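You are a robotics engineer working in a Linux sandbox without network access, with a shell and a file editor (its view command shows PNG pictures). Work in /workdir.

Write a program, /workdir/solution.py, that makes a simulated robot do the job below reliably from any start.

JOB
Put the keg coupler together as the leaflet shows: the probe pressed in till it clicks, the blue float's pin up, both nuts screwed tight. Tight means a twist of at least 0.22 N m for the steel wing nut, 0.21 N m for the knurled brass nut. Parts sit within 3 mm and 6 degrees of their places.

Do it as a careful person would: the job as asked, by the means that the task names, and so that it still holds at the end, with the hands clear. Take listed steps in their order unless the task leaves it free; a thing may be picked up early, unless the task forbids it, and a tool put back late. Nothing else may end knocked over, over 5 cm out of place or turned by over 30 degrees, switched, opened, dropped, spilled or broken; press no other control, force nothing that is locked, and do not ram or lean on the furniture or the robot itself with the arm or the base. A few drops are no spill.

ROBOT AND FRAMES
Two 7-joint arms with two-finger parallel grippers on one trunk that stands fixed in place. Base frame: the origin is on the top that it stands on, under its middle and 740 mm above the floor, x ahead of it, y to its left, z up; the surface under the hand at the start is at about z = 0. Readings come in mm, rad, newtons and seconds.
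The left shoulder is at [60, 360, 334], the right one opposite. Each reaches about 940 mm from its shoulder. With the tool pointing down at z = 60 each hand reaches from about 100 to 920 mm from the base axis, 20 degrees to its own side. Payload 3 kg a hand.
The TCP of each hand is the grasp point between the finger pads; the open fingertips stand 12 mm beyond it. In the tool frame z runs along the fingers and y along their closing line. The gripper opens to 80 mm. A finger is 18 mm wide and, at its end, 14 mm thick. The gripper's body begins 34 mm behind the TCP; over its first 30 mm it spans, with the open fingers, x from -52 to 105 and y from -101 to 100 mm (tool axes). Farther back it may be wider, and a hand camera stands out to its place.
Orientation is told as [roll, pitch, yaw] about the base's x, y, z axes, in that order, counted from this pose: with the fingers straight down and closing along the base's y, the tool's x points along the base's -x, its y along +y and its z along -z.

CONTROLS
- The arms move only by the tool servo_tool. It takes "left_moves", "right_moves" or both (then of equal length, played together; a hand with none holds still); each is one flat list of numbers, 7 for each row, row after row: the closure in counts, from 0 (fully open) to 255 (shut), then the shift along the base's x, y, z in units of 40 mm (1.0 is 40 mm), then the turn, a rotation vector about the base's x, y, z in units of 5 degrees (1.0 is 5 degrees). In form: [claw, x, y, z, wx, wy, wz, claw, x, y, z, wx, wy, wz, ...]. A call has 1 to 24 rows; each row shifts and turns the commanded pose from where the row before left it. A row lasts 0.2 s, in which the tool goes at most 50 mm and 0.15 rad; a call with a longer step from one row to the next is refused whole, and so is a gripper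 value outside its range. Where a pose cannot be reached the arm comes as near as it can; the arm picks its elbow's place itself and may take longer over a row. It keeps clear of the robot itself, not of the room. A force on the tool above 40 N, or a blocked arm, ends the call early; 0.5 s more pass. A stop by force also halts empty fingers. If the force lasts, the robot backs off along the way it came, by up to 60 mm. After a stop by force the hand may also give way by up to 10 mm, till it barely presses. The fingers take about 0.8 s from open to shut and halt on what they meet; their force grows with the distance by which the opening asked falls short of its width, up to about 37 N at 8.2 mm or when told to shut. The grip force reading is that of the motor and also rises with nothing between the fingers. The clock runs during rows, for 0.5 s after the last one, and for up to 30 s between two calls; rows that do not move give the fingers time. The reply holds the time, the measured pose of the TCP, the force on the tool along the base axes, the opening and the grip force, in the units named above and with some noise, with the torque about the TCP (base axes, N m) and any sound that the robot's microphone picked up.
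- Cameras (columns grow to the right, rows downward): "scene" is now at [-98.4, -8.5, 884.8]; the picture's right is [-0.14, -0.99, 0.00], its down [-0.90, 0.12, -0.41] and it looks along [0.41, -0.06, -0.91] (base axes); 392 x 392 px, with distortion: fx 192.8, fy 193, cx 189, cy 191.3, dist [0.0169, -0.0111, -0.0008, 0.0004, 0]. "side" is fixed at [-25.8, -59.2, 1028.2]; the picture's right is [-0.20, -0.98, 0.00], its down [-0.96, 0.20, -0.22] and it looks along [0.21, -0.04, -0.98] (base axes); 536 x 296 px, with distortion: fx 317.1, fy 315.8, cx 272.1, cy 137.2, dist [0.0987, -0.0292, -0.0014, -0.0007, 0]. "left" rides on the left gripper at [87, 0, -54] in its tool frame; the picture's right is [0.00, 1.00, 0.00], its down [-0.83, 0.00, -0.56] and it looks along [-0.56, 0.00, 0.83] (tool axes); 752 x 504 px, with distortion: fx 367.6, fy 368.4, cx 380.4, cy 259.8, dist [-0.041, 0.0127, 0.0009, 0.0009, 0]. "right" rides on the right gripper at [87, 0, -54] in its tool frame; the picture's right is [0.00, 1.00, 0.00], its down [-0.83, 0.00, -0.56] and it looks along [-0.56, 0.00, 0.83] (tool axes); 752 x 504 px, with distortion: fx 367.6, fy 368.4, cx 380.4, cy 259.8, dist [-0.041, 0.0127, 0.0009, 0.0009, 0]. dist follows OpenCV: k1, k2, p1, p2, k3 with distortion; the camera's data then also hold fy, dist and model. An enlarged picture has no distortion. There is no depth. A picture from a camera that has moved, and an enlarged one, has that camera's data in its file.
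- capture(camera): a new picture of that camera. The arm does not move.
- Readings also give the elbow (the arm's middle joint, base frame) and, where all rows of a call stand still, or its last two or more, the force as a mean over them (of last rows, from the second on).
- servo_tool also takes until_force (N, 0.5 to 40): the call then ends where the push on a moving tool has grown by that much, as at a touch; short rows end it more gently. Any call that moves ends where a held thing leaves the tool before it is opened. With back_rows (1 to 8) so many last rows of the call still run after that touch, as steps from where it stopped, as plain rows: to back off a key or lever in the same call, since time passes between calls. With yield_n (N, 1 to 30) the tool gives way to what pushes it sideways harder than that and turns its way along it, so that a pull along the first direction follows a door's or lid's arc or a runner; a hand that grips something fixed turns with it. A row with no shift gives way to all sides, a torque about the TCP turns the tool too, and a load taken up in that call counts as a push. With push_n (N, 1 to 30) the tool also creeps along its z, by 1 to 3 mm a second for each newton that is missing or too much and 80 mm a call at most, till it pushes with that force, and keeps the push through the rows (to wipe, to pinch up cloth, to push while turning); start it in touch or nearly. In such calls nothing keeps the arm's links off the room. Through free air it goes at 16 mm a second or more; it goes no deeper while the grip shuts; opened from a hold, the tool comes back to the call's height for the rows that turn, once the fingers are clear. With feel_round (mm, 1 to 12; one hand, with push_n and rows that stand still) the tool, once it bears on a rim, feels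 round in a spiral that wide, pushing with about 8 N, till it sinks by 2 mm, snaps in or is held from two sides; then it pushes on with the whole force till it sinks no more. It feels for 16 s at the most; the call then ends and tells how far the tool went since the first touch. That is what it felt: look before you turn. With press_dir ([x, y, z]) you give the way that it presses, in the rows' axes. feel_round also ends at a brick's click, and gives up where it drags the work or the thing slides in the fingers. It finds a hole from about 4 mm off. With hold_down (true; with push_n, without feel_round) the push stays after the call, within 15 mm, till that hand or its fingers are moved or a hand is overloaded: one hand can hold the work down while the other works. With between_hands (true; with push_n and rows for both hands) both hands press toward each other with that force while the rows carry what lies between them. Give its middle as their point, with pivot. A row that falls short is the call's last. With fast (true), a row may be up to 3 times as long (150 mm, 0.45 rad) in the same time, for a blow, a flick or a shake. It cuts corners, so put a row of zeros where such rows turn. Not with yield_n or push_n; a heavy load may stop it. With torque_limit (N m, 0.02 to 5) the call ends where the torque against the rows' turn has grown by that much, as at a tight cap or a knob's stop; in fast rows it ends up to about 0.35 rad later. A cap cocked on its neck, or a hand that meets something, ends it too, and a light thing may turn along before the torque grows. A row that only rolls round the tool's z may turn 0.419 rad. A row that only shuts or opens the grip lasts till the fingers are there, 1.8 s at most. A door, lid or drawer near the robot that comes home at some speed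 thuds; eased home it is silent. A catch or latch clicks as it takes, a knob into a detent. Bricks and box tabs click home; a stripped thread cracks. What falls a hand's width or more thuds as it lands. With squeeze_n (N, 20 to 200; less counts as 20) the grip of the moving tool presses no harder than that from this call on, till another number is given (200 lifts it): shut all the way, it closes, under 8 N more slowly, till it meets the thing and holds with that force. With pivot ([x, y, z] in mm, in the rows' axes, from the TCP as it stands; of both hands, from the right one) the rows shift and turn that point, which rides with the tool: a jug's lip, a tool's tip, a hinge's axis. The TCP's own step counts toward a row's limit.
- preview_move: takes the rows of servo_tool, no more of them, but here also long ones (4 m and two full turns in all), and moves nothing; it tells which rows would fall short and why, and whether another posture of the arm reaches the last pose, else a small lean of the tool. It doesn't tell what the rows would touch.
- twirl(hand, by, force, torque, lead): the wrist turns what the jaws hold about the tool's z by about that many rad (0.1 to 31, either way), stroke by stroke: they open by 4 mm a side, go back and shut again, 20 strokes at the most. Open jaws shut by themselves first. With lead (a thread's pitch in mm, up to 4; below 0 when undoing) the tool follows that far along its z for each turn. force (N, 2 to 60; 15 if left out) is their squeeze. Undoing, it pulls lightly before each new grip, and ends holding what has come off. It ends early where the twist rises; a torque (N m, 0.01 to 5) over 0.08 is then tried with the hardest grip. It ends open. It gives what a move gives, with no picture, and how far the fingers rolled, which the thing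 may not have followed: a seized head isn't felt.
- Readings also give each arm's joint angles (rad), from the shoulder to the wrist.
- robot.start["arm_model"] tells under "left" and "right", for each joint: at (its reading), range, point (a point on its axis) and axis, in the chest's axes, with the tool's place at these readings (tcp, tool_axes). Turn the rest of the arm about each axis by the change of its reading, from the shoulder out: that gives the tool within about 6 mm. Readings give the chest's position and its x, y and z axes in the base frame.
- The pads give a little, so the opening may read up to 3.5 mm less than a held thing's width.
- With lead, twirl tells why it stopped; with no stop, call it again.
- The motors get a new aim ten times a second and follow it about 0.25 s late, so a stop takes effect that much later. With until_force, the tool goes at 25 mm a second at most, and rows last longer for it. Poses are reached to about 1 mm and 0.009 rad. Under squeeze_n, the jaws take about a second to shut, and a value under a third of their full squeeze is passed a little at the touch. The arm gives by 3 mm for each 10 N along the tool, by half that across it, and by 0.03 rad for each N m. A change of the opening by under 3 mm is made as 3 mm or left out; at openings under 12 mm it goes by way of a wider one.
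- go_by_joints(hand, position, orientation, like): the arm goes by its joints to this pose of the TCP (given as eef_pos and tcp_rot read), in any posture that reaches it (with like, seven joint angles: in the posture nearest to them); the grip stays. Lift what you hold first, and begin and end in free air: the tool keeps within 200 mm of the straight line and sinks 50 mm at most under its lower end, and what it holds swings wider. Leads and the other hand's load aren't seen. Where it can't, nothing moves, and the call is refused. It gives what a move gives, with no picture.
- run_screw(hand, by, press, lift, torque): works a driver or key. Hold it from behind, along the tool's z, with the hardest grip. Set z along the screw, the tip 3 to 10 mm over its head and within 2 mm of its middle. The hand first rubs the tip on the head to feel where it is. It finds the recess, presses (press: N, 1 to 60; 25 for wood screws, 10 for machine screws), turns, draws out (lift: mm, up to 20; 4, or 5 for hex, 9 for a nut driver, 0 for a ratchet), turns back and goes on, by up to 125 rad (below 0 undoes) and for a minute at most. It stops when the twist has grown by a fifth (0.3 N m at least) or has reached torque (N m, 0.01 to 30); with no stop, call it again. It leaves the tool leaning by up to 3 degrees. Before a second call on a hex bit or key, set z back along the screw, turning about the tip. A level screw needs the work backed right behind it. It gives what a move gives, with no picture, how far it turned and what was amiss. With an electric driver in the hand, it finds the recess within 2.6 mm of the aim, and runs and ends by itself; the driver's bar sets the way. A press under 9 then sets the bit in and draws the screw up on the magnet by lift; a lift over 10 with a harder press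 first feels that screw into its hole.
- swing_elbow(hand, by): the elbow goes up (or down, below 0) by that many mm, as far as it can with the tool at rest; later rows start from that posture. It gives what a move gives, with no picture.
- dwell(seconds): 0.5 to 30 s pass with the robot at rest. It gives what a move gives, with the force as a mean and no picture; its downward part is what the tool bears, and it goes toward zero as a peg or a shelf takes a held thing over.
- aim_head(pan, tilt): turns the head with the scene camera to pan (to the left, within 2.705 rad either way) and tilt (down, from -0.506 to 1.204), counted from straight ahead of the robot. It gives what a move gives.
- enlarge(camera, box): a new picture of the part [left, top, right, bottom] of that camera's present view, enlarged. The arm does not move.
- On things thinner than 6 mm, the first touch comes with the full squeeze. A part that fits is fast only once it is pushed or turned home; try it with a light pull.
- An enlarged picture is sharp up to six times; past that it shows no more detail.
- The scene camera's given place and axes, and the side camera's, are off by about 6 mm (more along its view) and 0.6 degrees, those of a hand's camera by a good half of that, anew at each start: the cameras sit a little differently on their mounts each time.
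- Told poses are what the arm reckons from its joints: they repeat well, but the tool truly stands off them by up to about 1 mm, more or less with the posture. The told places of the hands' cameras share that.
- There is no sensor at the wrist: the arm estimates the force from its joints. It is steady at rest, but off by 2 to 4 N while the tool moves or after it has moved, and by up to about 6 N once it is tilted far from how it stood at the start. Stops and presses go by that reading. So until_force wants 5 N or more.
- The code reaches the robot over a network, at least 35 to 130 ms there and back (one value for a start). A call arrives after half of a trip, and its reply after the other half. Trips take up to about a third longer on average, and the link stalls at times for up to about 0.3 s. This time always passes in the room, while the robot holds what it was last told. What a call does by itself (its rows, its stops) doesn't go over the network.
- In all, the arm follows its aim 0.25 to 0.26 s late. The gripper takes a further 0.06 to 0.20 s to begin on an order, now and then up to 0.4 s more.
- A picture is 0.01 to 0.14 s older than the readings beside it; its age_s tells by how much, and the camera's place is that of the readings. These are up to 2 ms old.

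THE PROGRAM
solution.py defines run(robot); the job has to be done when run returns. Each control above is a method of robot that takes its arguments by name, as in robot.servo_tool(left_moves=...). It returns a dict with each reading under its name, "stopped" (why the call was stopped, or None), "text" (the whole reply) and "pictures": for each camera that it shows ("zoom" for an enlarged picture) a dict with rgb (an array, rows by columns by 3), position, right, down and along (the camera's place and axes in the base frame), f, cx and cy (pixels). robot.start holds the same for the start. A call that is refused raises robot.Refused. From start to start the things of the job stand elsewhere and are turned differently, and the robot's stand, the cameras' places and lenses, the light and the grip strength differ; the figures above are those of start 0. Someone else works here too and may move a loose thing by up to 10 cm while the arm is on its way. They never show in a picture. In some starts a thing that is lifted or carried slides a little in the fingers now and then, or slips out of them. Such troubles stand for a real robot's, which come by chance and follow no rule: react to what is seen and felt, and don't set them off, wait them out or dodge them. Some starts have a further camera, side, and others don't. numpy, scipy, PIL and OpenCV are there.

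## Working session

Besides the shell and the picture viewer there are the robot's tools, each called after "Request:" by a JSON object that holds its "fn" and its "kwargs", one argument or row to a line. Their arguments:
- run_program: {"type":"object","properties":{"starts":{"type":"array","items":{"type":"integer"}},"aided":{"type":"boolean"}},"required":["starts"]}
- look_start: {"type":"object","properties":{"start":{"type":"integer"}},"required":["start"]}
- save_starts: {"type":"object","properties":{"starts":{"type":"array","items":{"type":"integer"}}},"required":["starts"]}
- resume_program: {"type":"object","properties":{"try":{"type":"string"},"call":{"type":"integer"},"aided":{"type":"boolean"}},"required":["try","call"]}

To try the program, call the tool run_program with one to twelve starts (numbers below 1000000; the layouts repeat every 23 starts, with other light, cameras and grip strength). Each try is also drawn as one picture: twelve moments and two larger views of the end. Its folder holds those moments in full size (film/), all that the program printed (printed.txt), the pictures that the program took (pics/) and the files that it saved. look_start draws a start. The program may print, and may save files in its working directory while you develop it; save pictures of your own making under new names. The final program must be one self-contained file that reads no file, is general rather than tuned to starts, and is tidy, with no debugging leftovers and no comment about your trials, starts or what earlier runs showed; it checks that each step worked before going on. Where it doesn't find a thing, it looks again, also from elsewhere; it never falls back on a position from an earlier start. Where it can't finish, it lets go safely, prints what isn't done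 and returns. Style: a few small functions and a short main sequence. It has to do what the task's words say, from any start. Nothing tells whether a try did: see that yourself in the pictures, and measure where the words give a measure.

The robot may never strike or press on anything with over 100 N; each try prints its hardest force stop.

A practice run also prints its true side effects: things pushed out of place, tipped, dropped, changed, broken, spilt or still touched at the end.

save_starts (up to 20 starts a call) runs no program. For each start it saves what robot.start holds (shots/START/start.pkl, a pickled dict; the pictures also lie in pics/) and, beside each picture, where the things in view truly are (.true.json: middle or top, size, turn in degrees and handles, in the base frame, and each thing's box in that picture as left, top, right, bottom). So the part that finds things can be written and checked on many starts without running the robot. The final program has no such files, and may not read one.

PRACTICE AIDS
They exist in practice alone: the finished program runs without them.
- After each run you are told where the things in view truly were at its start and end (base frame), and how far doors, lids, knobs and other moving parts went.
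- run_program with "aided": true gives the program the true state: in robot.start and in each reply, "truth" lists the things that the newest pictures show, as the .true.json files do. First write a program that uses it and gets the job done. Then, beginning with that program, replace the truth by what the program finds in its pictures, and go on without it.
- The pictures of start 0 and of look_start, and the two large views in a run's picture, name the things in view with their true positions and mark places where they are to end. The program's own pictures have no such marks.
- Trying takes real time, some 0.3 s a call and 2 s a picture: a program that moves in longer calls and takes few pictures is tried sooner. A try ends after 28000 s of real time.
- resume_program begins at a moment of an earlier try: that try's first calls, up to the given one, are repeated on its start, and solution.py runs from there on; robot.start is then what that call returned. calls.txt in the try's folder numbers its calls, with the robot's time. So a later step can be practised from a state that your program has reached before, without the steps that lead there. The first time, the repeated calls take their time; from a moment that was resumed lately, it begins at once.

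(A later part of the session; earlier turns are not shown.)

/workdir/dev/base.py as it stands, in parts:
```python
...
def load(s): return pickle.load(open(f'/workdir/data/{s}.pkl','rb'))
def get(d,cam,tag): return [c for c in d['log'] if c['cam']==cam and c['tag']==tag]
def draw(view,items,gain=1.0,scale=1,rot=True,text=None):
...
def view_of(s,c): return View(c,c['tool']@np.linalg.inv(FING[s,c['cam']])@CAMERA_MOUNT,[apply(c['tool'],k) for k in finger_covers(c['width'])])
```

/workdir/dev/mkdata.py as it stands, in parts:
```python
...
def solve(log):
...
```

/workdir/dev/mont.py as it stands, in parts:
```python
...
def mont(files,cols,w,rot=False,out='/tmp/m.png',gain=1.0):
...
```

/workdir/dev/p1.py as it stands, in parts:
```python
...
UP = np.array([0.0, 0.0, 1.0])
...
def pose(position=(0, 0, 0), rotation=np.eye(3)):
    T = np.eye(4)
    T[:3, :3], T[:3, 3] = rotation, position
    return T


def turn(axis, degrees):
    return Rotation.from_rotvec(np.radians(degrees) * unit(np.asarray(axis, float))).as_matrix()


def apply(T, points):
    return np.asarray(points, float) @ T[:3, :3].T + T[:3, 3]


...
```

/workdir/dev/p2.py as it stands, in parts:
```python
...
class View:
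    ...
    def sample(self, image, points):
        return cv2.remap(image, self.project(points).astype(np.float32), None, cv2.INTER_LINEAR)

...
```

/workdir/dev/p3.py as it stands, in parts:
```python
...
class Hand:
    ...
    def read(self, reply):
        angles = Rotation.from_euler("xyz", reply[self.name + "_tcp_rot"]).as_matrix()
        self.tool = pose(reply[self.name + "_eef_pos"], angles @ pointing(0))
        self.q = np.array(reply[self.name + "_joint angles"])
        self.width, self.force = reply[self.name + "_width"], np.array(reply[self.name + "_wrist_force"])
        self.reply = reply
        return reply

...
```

View /tmp/m2.png

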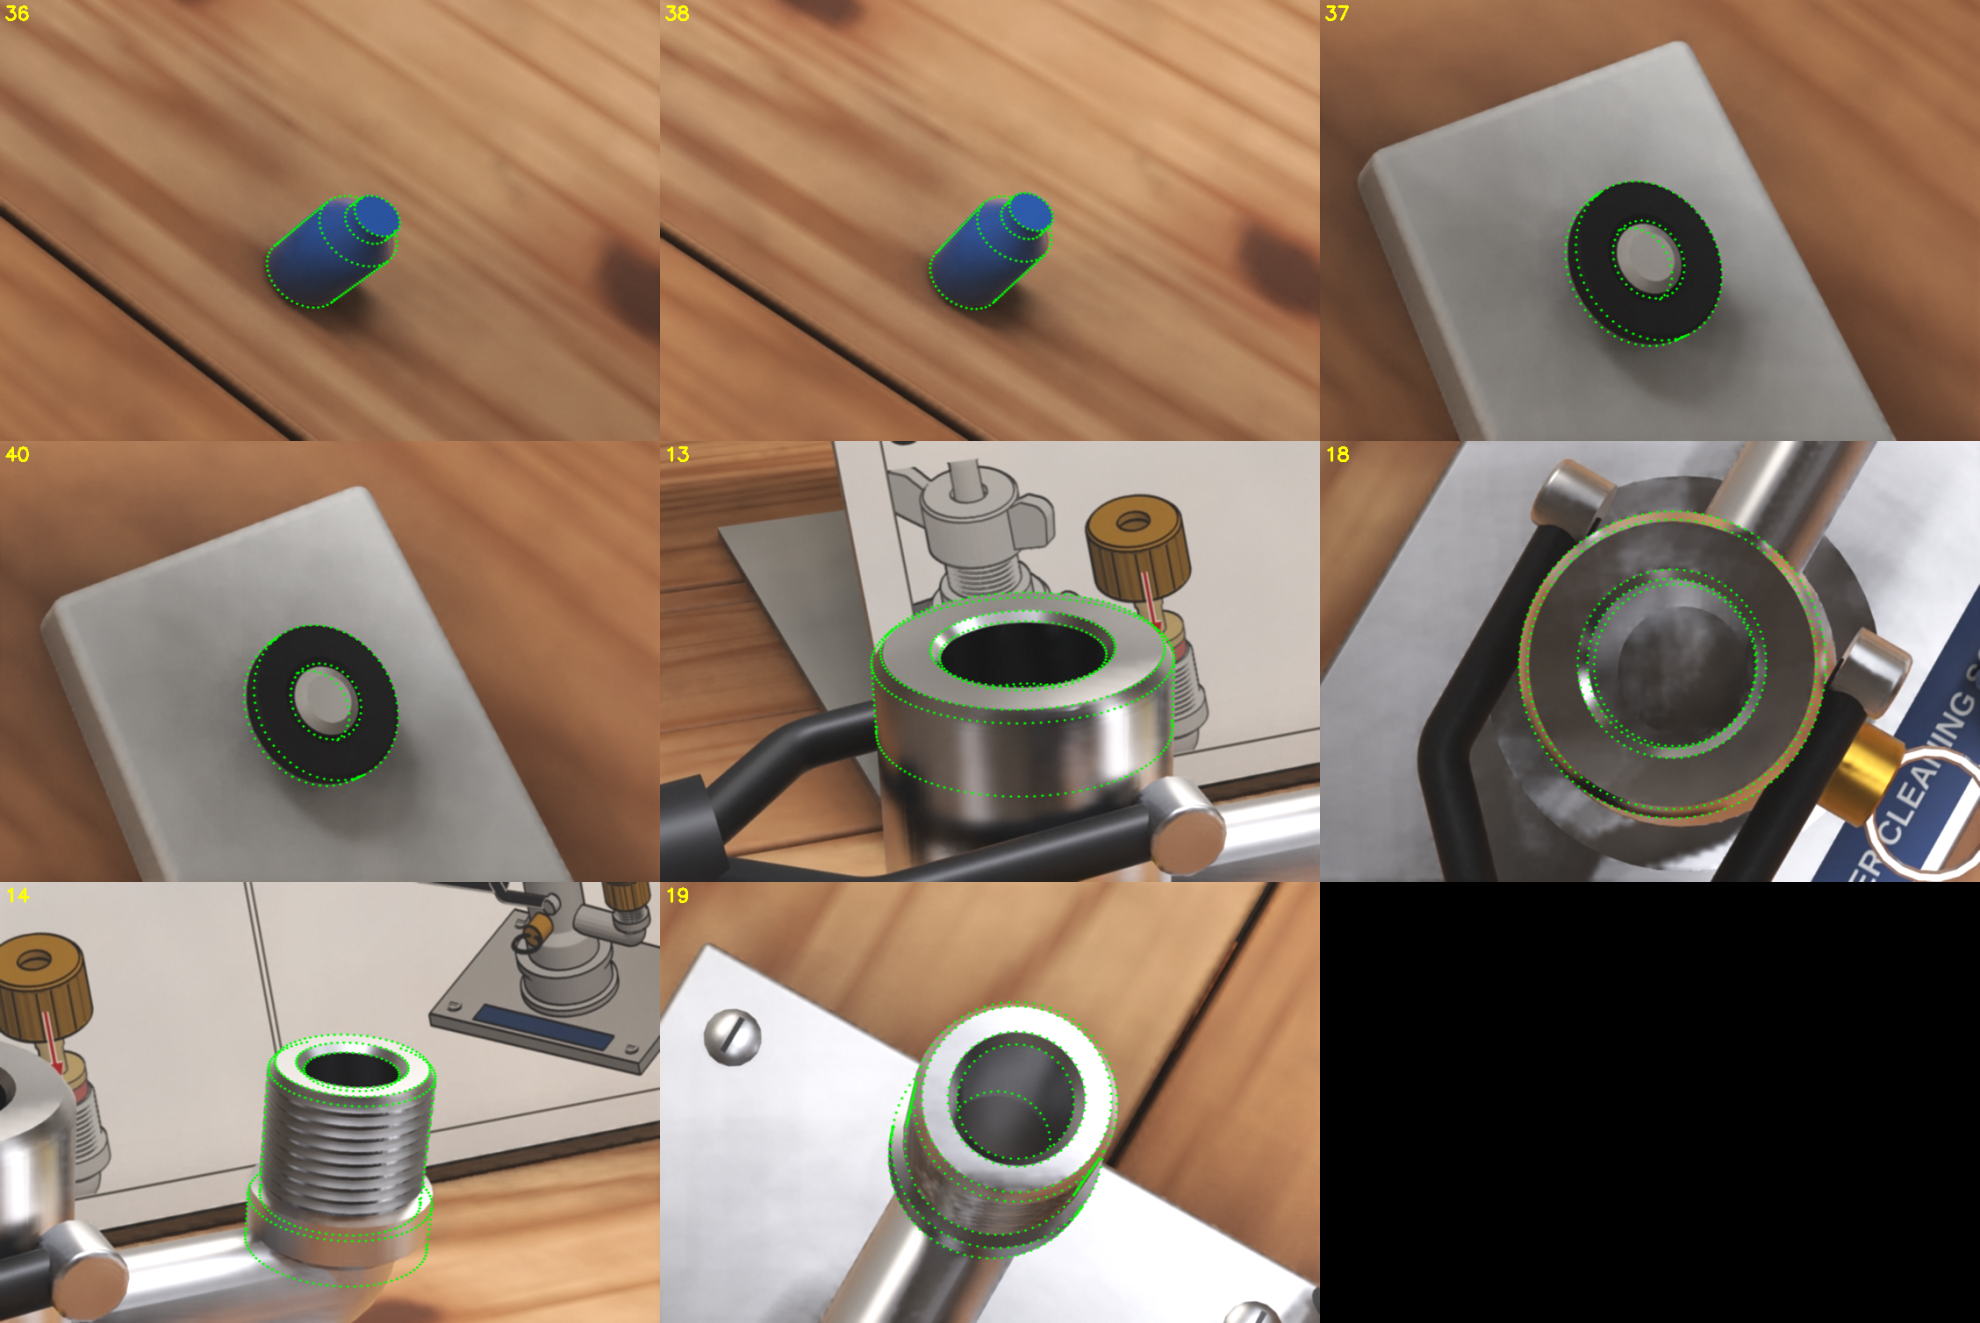

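```bash
cd /workdir; cat /tmp/a.py; echo ------; cat /tmp/d.py; echo -----; cat dev/mont.py; ls start0/pics runs/007_start0 runs/007_start0/pics | head -80
```

```text
exec(open('/workdir/dev/base.py').read())
def stand(z,yaws=(0,)): return [pose([0,0,z],turn(UP,a)) for a in yaws]
def lying(sh,tilt,z,n): return [pose([0,0,z],turn(UP,a)@turn([0,1,0],tilt))@pose(-sh.length/2*UP) for a in np.arange(n)*360/n]
P={'steel probe':(PROBE,lying(PROBE,86,14,48)),'blue check float':(FLOAT,stand(0)+lying(FLOAT,90,5.6,12)),
'steel wing nut':(WING_NUT,stand(0,range(0,180,15))),'red gas valve':(VALVE,stand(0)+stand(8)+[pose([0,0,20],turn([1,0,0],180))]),'knurled brass nut':(BRASS_NUT,stand(0)),
'black seal':(SEAL,25),'steel hose tail':(STEEL_TAIL,21),'brass hose tail':(BRASS_TAIL,21)}
F=np.diag([3,3,2,.02,.02,.1]); FLAT=np.diag([5,5,0.5,0,0,.1])
out={}; ims=[]
def best(O,sh,rests,n,free=True,reach=3): return sorted([fit(sh,T,O.views,FLAT,reach) for T in O.guesses(sh,rests,n,free)],key=lambda g:-g[1])
def local(O,T): return np.abs(apply(np.linalg.inv(T),O.grid))
for s in map(int,sys.argv[1:]):
    d=load(s); t0=time.time()
    vs=[view_of(s,c) for c in d['log'] if c['tag'] in('ahead','down')]
    O=Overview(vs,(-20,-430),(760,400),2.5); line=[]; items=[]
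    C=best(O,COUPLER,stand(0,range(0,360,4)),3); Lf=best(O,LEAFLET,stand(0,np.arange(-24,25,1.5)),5,reach=6); Po=best(O,POST,stand(0),8,local(O,Lf[0][0])[...,1]>215,reach=4)
    H=best(O,HOLDER,stand(0,range(0,180,4)),8); H=[H[0]]+[h for h in H if np.linalg.norm(h[0][:3,3]-H[0][0][:3,3])>45]
    tr=d['truth']; err=lambda T,n:round(np.linalg.norm((T[:3,3]-tr[n]['centre'])[:2]))
    line.append('C %.2f L %.2f e%d P %.2f/%.2f %s H %.2f %.2f/%.2f e%s'%(C[0][1],Lf[0][1],err(Lf[0][0],'leaflet'),Po[0][1],max([p[1] for p in Po if np.linalg.norm(p[0][:3,3]-Po[0][0][:3,3])>15],default=0),Po[0][0][:2,3].round(),H[0][1],H[1][1],max([h[1] for h in H[1:] if np.linalg.norm(h[0][:3,3]-H[1][0][:3,3])>45],default=0),[min(err(h[0],n) for h in H[:2]) for n in ('gas parts holder','beer parts holder')]))
    items=[(COUPLER,C[0][0]),(LEAFLET,Lf[0][0]),(POST,Po[0][0]),(HOLDER,H[0][0]),(HOLDER,H[1][0])]; t1=time.time()
    O=Overview(vs,(-20,-430),(580,400),1.5)
    free=~(local(O,Lf[0][0])<[105,215,99]).all(-1)&~(local(O,C[0][0])<[30,30,99]).all(-1)
    for h,_ in H[:2]: free&=~(local(O,h)<[78,28,99]).all(-1)
    for n,(sh,rests) in P.items():
        G=O.guesses(sh,rests,8,free) if type(rests) is list else [h@pose([x,0,rests]) for h,_ in H[:2] for x in (-50,0,50)]
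        G=[fit(sh,T,vs,F,2) for T in G]; G=[(T,a,sh.painted(T,vs)) for T,a in G]
        tr=np.array(d['truth'][n]['centre'])
        mids=[sh.middle(T) for T,_,_ in G]
        good=[k for k,m in enumerate(mids) if np.linalg.norm((m-tr)[:2])<4]
        bad=[k for k,m in enumerate(mids) if not good or np.linalg.norm(m-mids[good[0]])>10]
        sc=lambda k:G[k][1]*G[k][2]**0.5
        if good:
            k=max(good,key=sc); out[s,n]=G[k][0]; items.append((sh,G[k][0]))
            line.append('%s#%d %d/%d%s'%(n.split()[-1][:2],good[0],100*sc(k),100*max([sc(j) for j in bad],default=0),'!'*int(sc(k)<max([sc(j) for j in bad],default=0))))
        else: line.append(n.split()[-1][:4]+' MISS')
    print(s,round(t1-t0),round(time.time()-t1),' '.join(line),flush=True)
    ims.append(draw(vs[0],items,1.2,2))
mont(ims[:4],2,900,out='/tmp/m%s.png'%sys.argv[1])
------
exec(open('/workdir/dev/base.py').read())
PO=pickle.load(open('/workdir/data/poses.pkl','rb'))
log=pickle.load(open('/workdir/runs/007_start0/log.pkl','rb'))
def V(i):
    c=log[i]; s=c['state']; tool=pose(s['left_eef_pos'],Rotation.from_euler('xyz',s['left_tcp_rot']).as_matrix()@pointing(0))
    return view_of(0,dict(c,tool=tool,width=80))
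BORE=Shape([(0,85),(19,85),(19,94.8),(17.8,96),(11.6,96),(10.5,95),(10.5,86),(0,86)])
PORT=Shape([(0,63),(12.6,63),(12.6,70),(11,70),(11,89),(10.2,90),(7.4,90),(6.3,89),(6.3,70),(0,70)])
J=[('steel probe',PROBE,(15,24)),('knurled brass nut',BRASS_NUT,(16,25)),('steel wing nut',WING_NUT,(26,27)),('steel hose tail',STEEL_TAIL,(28,34)),('brass hose tail',BRASS_TAIL,(29,35)),('red gas valve',VALVE,(30,32)),('blue check float',FLOAT,(36,38)),('black seal',SEAL,(37,40)),(pose([330,-50,0]),BORE,(13,18)),(pose([330,-110,0]),PORT,(14,19))]
ims=[]
for n,sh,idx in J:
    for i in idx:
        v=V(i); T=PO[0,n] if type(n) is str else n
        if n is J[2][0]: T=pose(T[:3,3],turn(UP,2))
        T,a=fit(sh,T,[v],np.diag([2,2,1,.02,.02,.1]),2); T,a=fit(sh,T,[v],np.diag([2,2,1,.02,.02,.1]),.5)
        print(i,T[:3,3],T[:3,2].round(3),round(a,2)); ims.append(draw(v,[(sh,T)],1.2,text=str(i)))
mont(ims[:12],3,660,out='/tmp/m1.png'); mont(ims[12:],3,660,out='/tmp/m2.png')
-----
import sys,cv2,numpy as np
def mont(files,cols,w,rot=False,out='/tmp/m.png',gain=1.0):
    ims=[]
    for f in files:
        i=cv2.imread(f) if isinstance(f,str) else f
        if rot: i=i[::-1,::-1]
        i=cv2.resize(i,(w,int(w*i.shape[0]/i.shape[1])),interpolation=cv2.INTER_AREA if w<i.shape[1] else cv2.INTER_CUBIC)
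        i=np.clip(i*gain,0,255).astype(np.uint8)
        if isinstance(f,str): cv2.putText(i,'/'.join(f.split('/')[-1:])[:-4],(3,14),0,0.45,(0,255,255),1)
        ims.append(i)
    h=max(i.shape[0] for i in ims)
    ims=[np.pad(i,((0,h-i.shape[0]),(0,0),(0,0))) for i in ims]
    while len(ims)%cols: ims.append(ims[0]*0)
    cv2.imwrite(out,np.vstack([np.hstack(ims[k:k+cols]) for k in range(0,len(ims),cols)]))
if __name__=='__main__':
    a=sys.argv[1:]
    rot='-r' in a; a=[x for x in a if x!='-r']
    gain=1.0; out='/tmp/m.png'
    if '-g' in a: k=a.index('-g'); gain=float(a[k+1]); del a[k:k+2]
    if '-o' in a: k=a.index('-o'); out=a[k+1]; del a[k:k+2]
    mont(a[2:],int(a[0]),int(a[1]),rot,out,gain)
runs/007_start0:
calls.txt
film
film.png
log.pkl
pics
printed.txt
solution.py

runs/007_start0/pics:
000_left.json
000_left.png
000_right.json
000_right.png
000_scene.json
000_scene.png
000_side.json
000_side.png
008_left.json
008_left.png
014_left.json
014_left.png
020_left.json
020_left.png
026_left.json
026_left.png
032_left.json
032_left.png
038_left.json
038_left.png
044_left.json
044_left.png
050_left.json
050_left.png
056_left.json
056_left.png
057_zoom.json
057_zoom.png
058_zoom.json
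058_zoom.png
064_left.json
064_left.png
065_zoom.json
065_zoom.png
066_zoom.json
066_zoom.png
067_zoom.json
067_zoom.png
068_zoom.json
068_zoom.png
069_zoom.json
069_zoom.png
075_zoom.json
075_zoom.png
076_zoom.json
076_zoom.png
077_zoom.json
077_zoom.png
083_zoom.json
083_zoom.png
084_zoom.json
084_zoom.png
085_zoom.json
085_zoom.png
086_zoom.json
086_zoom.png
092_zoom.json
092_zoom.png
093_zoom.json
093_zoom.png
099_zoom.json
099_zoom.png
105_zoom.json
105_zoom.png
111_zoom.json
111_zoom.png
112_zoom.json
112_zoom.png
113_zoom.json
113_zoom.png
```

```bash
cd /workdir; cat > /tmp/e.py <<'E'
exec(open('/workdir/dev/base.py').read())
d=load(0)
print([(c['cam'],c['tag']) for c in d['log']])
for k,v in d['truth'].items(): print(k,v)
ims=[draw(view_of(0,c),[],1.2,1) for c in d['log'] if c['tag'] in('ahead','down')]
mont(ims,2,900,out='/tmp/m.png')
log=pickle.load(open('/workdir/runs/007_start0/log.pkl','rb'))
print(len(log)); print([(i,c.get('tag')) for i,c in enumerate(log)])
E
OMP_NUM_THREADS=1 python3 /tmp/e.py
```

```text
[('left', 'ahead'), ('right', 'ahead'), ('left', 'down'), ('left', 'fl'), ('left', 'fr'), ('right', 'down'), ('right', 'fl'), ('right', 'fr'), ('left', 'cal'), ('left', 'cal'), ('left', 'cal'), ('left', 'fm'), ('right', 'cal'), ('right', 'cal'), ('right', 'cal'), ('right', 'fm')]
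black seal {'name': 'black seal', 'centre': [263.0, 147.0, 28.0], 'size': [18.0, 18.0, 5.0], 'yaw': 58.0, 'tilt': 0, 'foot_top_z': [25.0, 30.0]}
steel hose tail {'name': 'steel hose tail', 'centre': [236.0, -261.0, 43.0], 'size': [20.0, 20.0, 44.0], 'yaw': 81.0, 'tilt': 0, 'foot_top_z': [21.0, 65.0]}
red gas valve {'name': 'red gas valve', 'centre': [136.0, -187.0, 10.0], 'size': [19.0, 19.0, 20.0], 'yaw': 71.0, 'tilt': 0, 'foot_top_z': [0.0, 20.0]}
brass hose tail {'name': 'brass hose tail', 'centre': [228.0, -310.0, 39.0], 'size': [20.0, 20.0, 38.0], 'yaw': 81.0, 'tilt': 0, 'foot_top_z': [21.0, 58.0]}
steel probe {'name': 'steel probe', 'centre': [269.0, -114.0, 20.0], 'size': [28.0, 28.0, 84.0], 'yaw': -5.0, 'tilt': 87, 'foot_top_z': [-1.0, 41.0]}
steel wing nut {'name': 'steel wing nut', 'centre': [469.0, 35.0, 10.0], 'size': [57.0, 30.0, 20.0], 'yaw': -178.0, 'tilt': 0, 'foot_top_z': [0.0, 20.0]}
knurled brass nut {'name': 'knurled brass nut', 'centre': [238.0, -128.0, 10.0], 'size': [31.0, 31.0, 20.0], 'yaw': -143.0, 'tilt': 0, 'foot_top_z': [0.0, 20.0]}
beer parts holder {'name': 'beer parts holder', 'centre': [290.0, 189.0, 16.0], 'size': [150.0, 50.0, 32.0], 'yaw': -122.0, 'tilt': 0, 'foot_top_z': [0.0, 32.0]}
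leaflet {'name': 'leaflet', 'centre': [541.0, -266.0, 133.0], 'size': [420.0, 193.0, 265.0], 'yaw': -88.0, 'tilt': 0, 'foot_top_z': [0.0, 265.0]}
gas parts holder {'name': 'gas parts holder', 'centre': [236.0, -261.0, 17.0], 'size': [150.0, 50.0, 34.0], 'yaw': -99.0, 'tilt': 0, 'foot_top_z': [0.0, 34.0]}
blue check float {'name': 'blue check float', 'centre': [150.0, 154.0, 13.0], 'size': [11.0, 11.0, 26.0], 'yaw': 175.0, 'tilt': 0, 'foot_top_z': [0.0, 26.0]}
43
[(0, None), (1, None), (2, None), (3, None), (4, None), (5, None), (6, None), (7, None), (8, None), (9, None), (10, None), (11, None), (12, 'coupler'), (13, 'top'), (14, 'gas'), (15, 'probe'), (16, 'bnut'), (17, 'coupler'), (18, 'top'), (19, 'gas'), (20, 'coupler'), (21, 'top'), (22, 'gas'), (23, 'probe'), (24, 'probe'), (25, 'bnut'), (26, 'wnut'), (27, 'wnut'), (28, 'stail'), (29, 'btail'), (30, 'valve'), (31, 'gash'), (32, 'valve'), (33, 'valve'), (34, 'stail'), (35, 'btail'), (36, 'float'), (37, 'seal'), (38, 'float'), (39, 'beerh'), (40, 'seal'), (41, 'float'), (42, 'beerh')]
```

View /tmp/m.png

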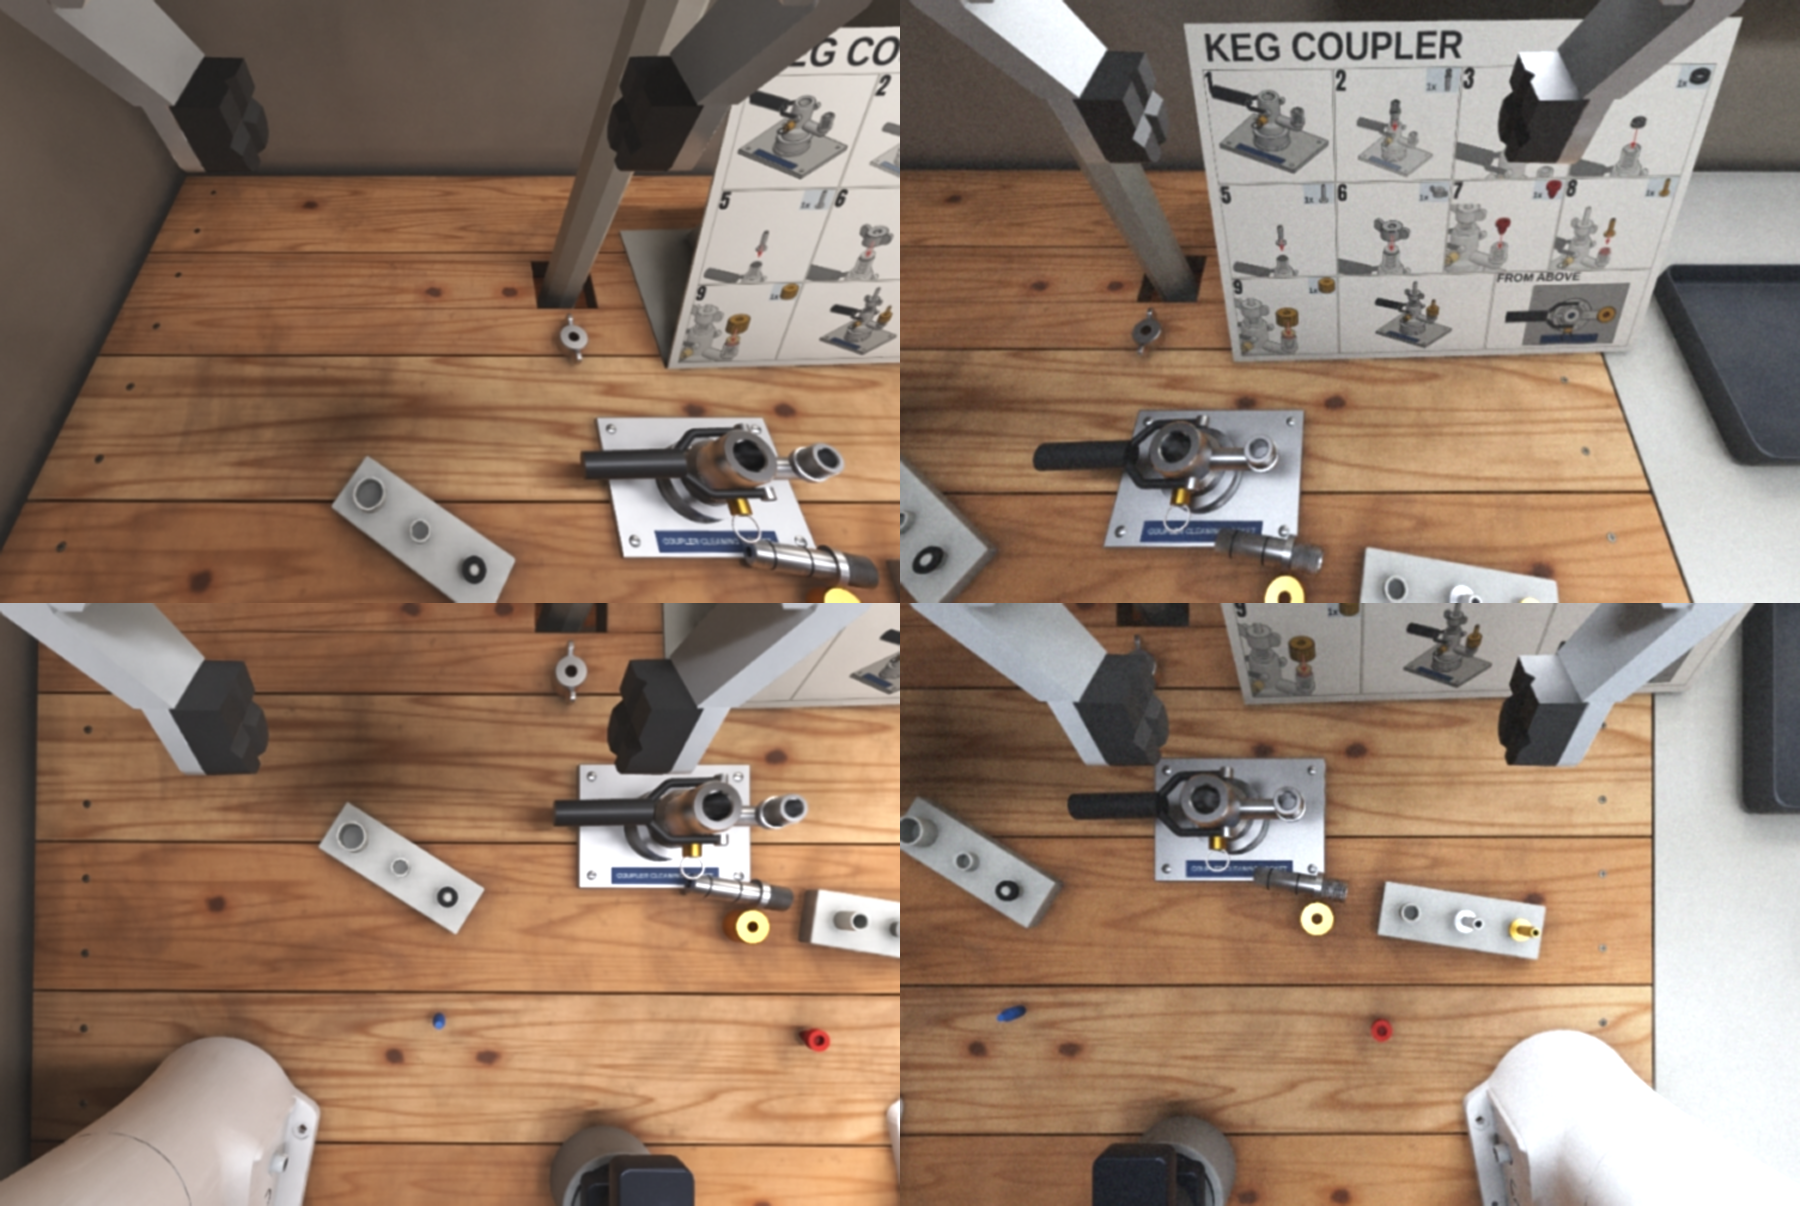

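```bash
cd /workdir; cat > /tmp/e.py <<'E'
exec(open('/workdir/dev/base.py').read())
d=load(0)
def ray(v,u,w,z):
    u=751-u*752/900; w=503-w*752/900
    r=np.linalg.solve(v.matrix[:,:3],[u,w,1]); return v.eye+r*(z-v.eye[2])/r[2]
v=view_of(0,get(d,'right','ahead')[0]); vl=view_of(0,get(d,'left','ahead')[0])
T=pose([541,-266,0],turn(UP,2)); Ti=np.linalg.inv(T)
for u,w,z in ((1185,24,265),(1743,17,265),(1233,361,0),(1629,351,0)): print(apply(Ti,ray(v,u-900,w,z)))
for u,w,z in ((620,230,0),(669,368,0)): print(apply(Ti,ray(vl,u,w,z)))
for s in range(23):
    d=load(s); t=d['truth']['leaflet']; T=pose([*t['centre'][:2],0],turn(UP,t['yaw']+90))
    v=view_of(s,get(d,'right','ahead')[0])
    P=apply(T,[[-96+f*0.33,y,f] for f in (60,130,200) for y in (-150,-50,50,150)])
    l=v.sample(v.logs,P[None])[0]; print(s,t['centre'],t['yaw'],t['size'],np.median(l[:,0]-l[:,1]).round(2),np.median(l[:,1]-l[:,2]).round(2))
E
OMP_NUM_THREADS=1 python3 /tmp/e.py
```

```text
[ 56.84 208.75 265.  ]
[  55.96 -213.86  265.  ]
[-91.26 211.78   0.  ]
[ -93.98 -210.43    0.  ]
[ 99.23 204.55   0.  ]
[-93.31 203.63   0.  ]
0 [541.0, -266.0, 133.0] -88.0 [420.0, 193.0, 265.0] 0.01 0.01
1 [526.0, -237.0, 133.0] -84.0 [420.0, 193.0, 265.0] 0.05 0.09
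2 [550.0, -249.0, 133.0] -91.0 [420.0, 193.0, 265.0] 0.05 0.06
3 [564.0, -250.0, 133.0] -94.0 [420.0, 193.0, 265.0] 0.09 0.12
4 [595.0, -263.0, 133.0] -95.0 [420.0, 193.0, 265.0] 0.04 0.07
5 [612.0, -263.0, 133.0] -92.0 [420.0, 193.0, 265.0] 0.04 0.08
6 [566.0, -248.0, 133.0] -104.0 [420.0, 193.0, 265.0] 0.05 0.07
7 [602.0, -258.0, 133.0] -85.0 [420.0, 193.0, 265.0] 0.06 0.05
8 [593.0, -257.0, 133.0] -91.0 [420.0, 193.0, 265.0] 0.06 0.05
9 [603.0, -251.0, 133.0] -85.0 [420.0, 193.0, 265.0] 0.09 0.1
10 [549.0, -259.0, 133.0] -93.0 [420.0, 193.0, 265.0] 0.05 0.06
11 [528.0, -256.0, 133.0] -91.0 [420.0, 193.0, 265.0] 0.06 0.12
12 [594.0, -251.0, 133.0] -99.0 [420.0, 193.0, 265.0] 0.06 0.09
13 [670.0, -246.0, 133.0] -92.0 [420.0, 193.0, 265.0] 0.05 0.05
14 [586.0, -259.0, 133.0] -88.0 [420.0, 193.0, 265.0] 0.04 0.0
15 [558.0, -243.0, 133.0] -88.0 [420.0, 193.0, 265.0] 0.09 0.08
16 [596.0, -237.0, 133.0] -87.0 [420.0, 193.0, 265.0] 0.09 0.08
17 [603.0, -253.0, 133.0] -82.0 [420.0, 193.0, 265.0] 0.01 0.06
18 [599.0, -235.0, 133.0] -87.0 [420.0, 193.0, 265.0] 0.07 0.11
19 [598.0, -240.0, 133.0] -94.0 [420.0, 193.0, 265.0] 0.11 0.09
20 [609.0, -237.0, 133.0] -88.0 [420.0, 193.0, 265.0] 0.11 0.11
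21 [585.0, -264.0, 133.0] -83.0 [420.0, 193.0, 265.0] 0.06 0.11
22 [643.0, -248.0, 133.0] -96.0 [420.0, 193.0, 265.0] 0.06 0.05
```

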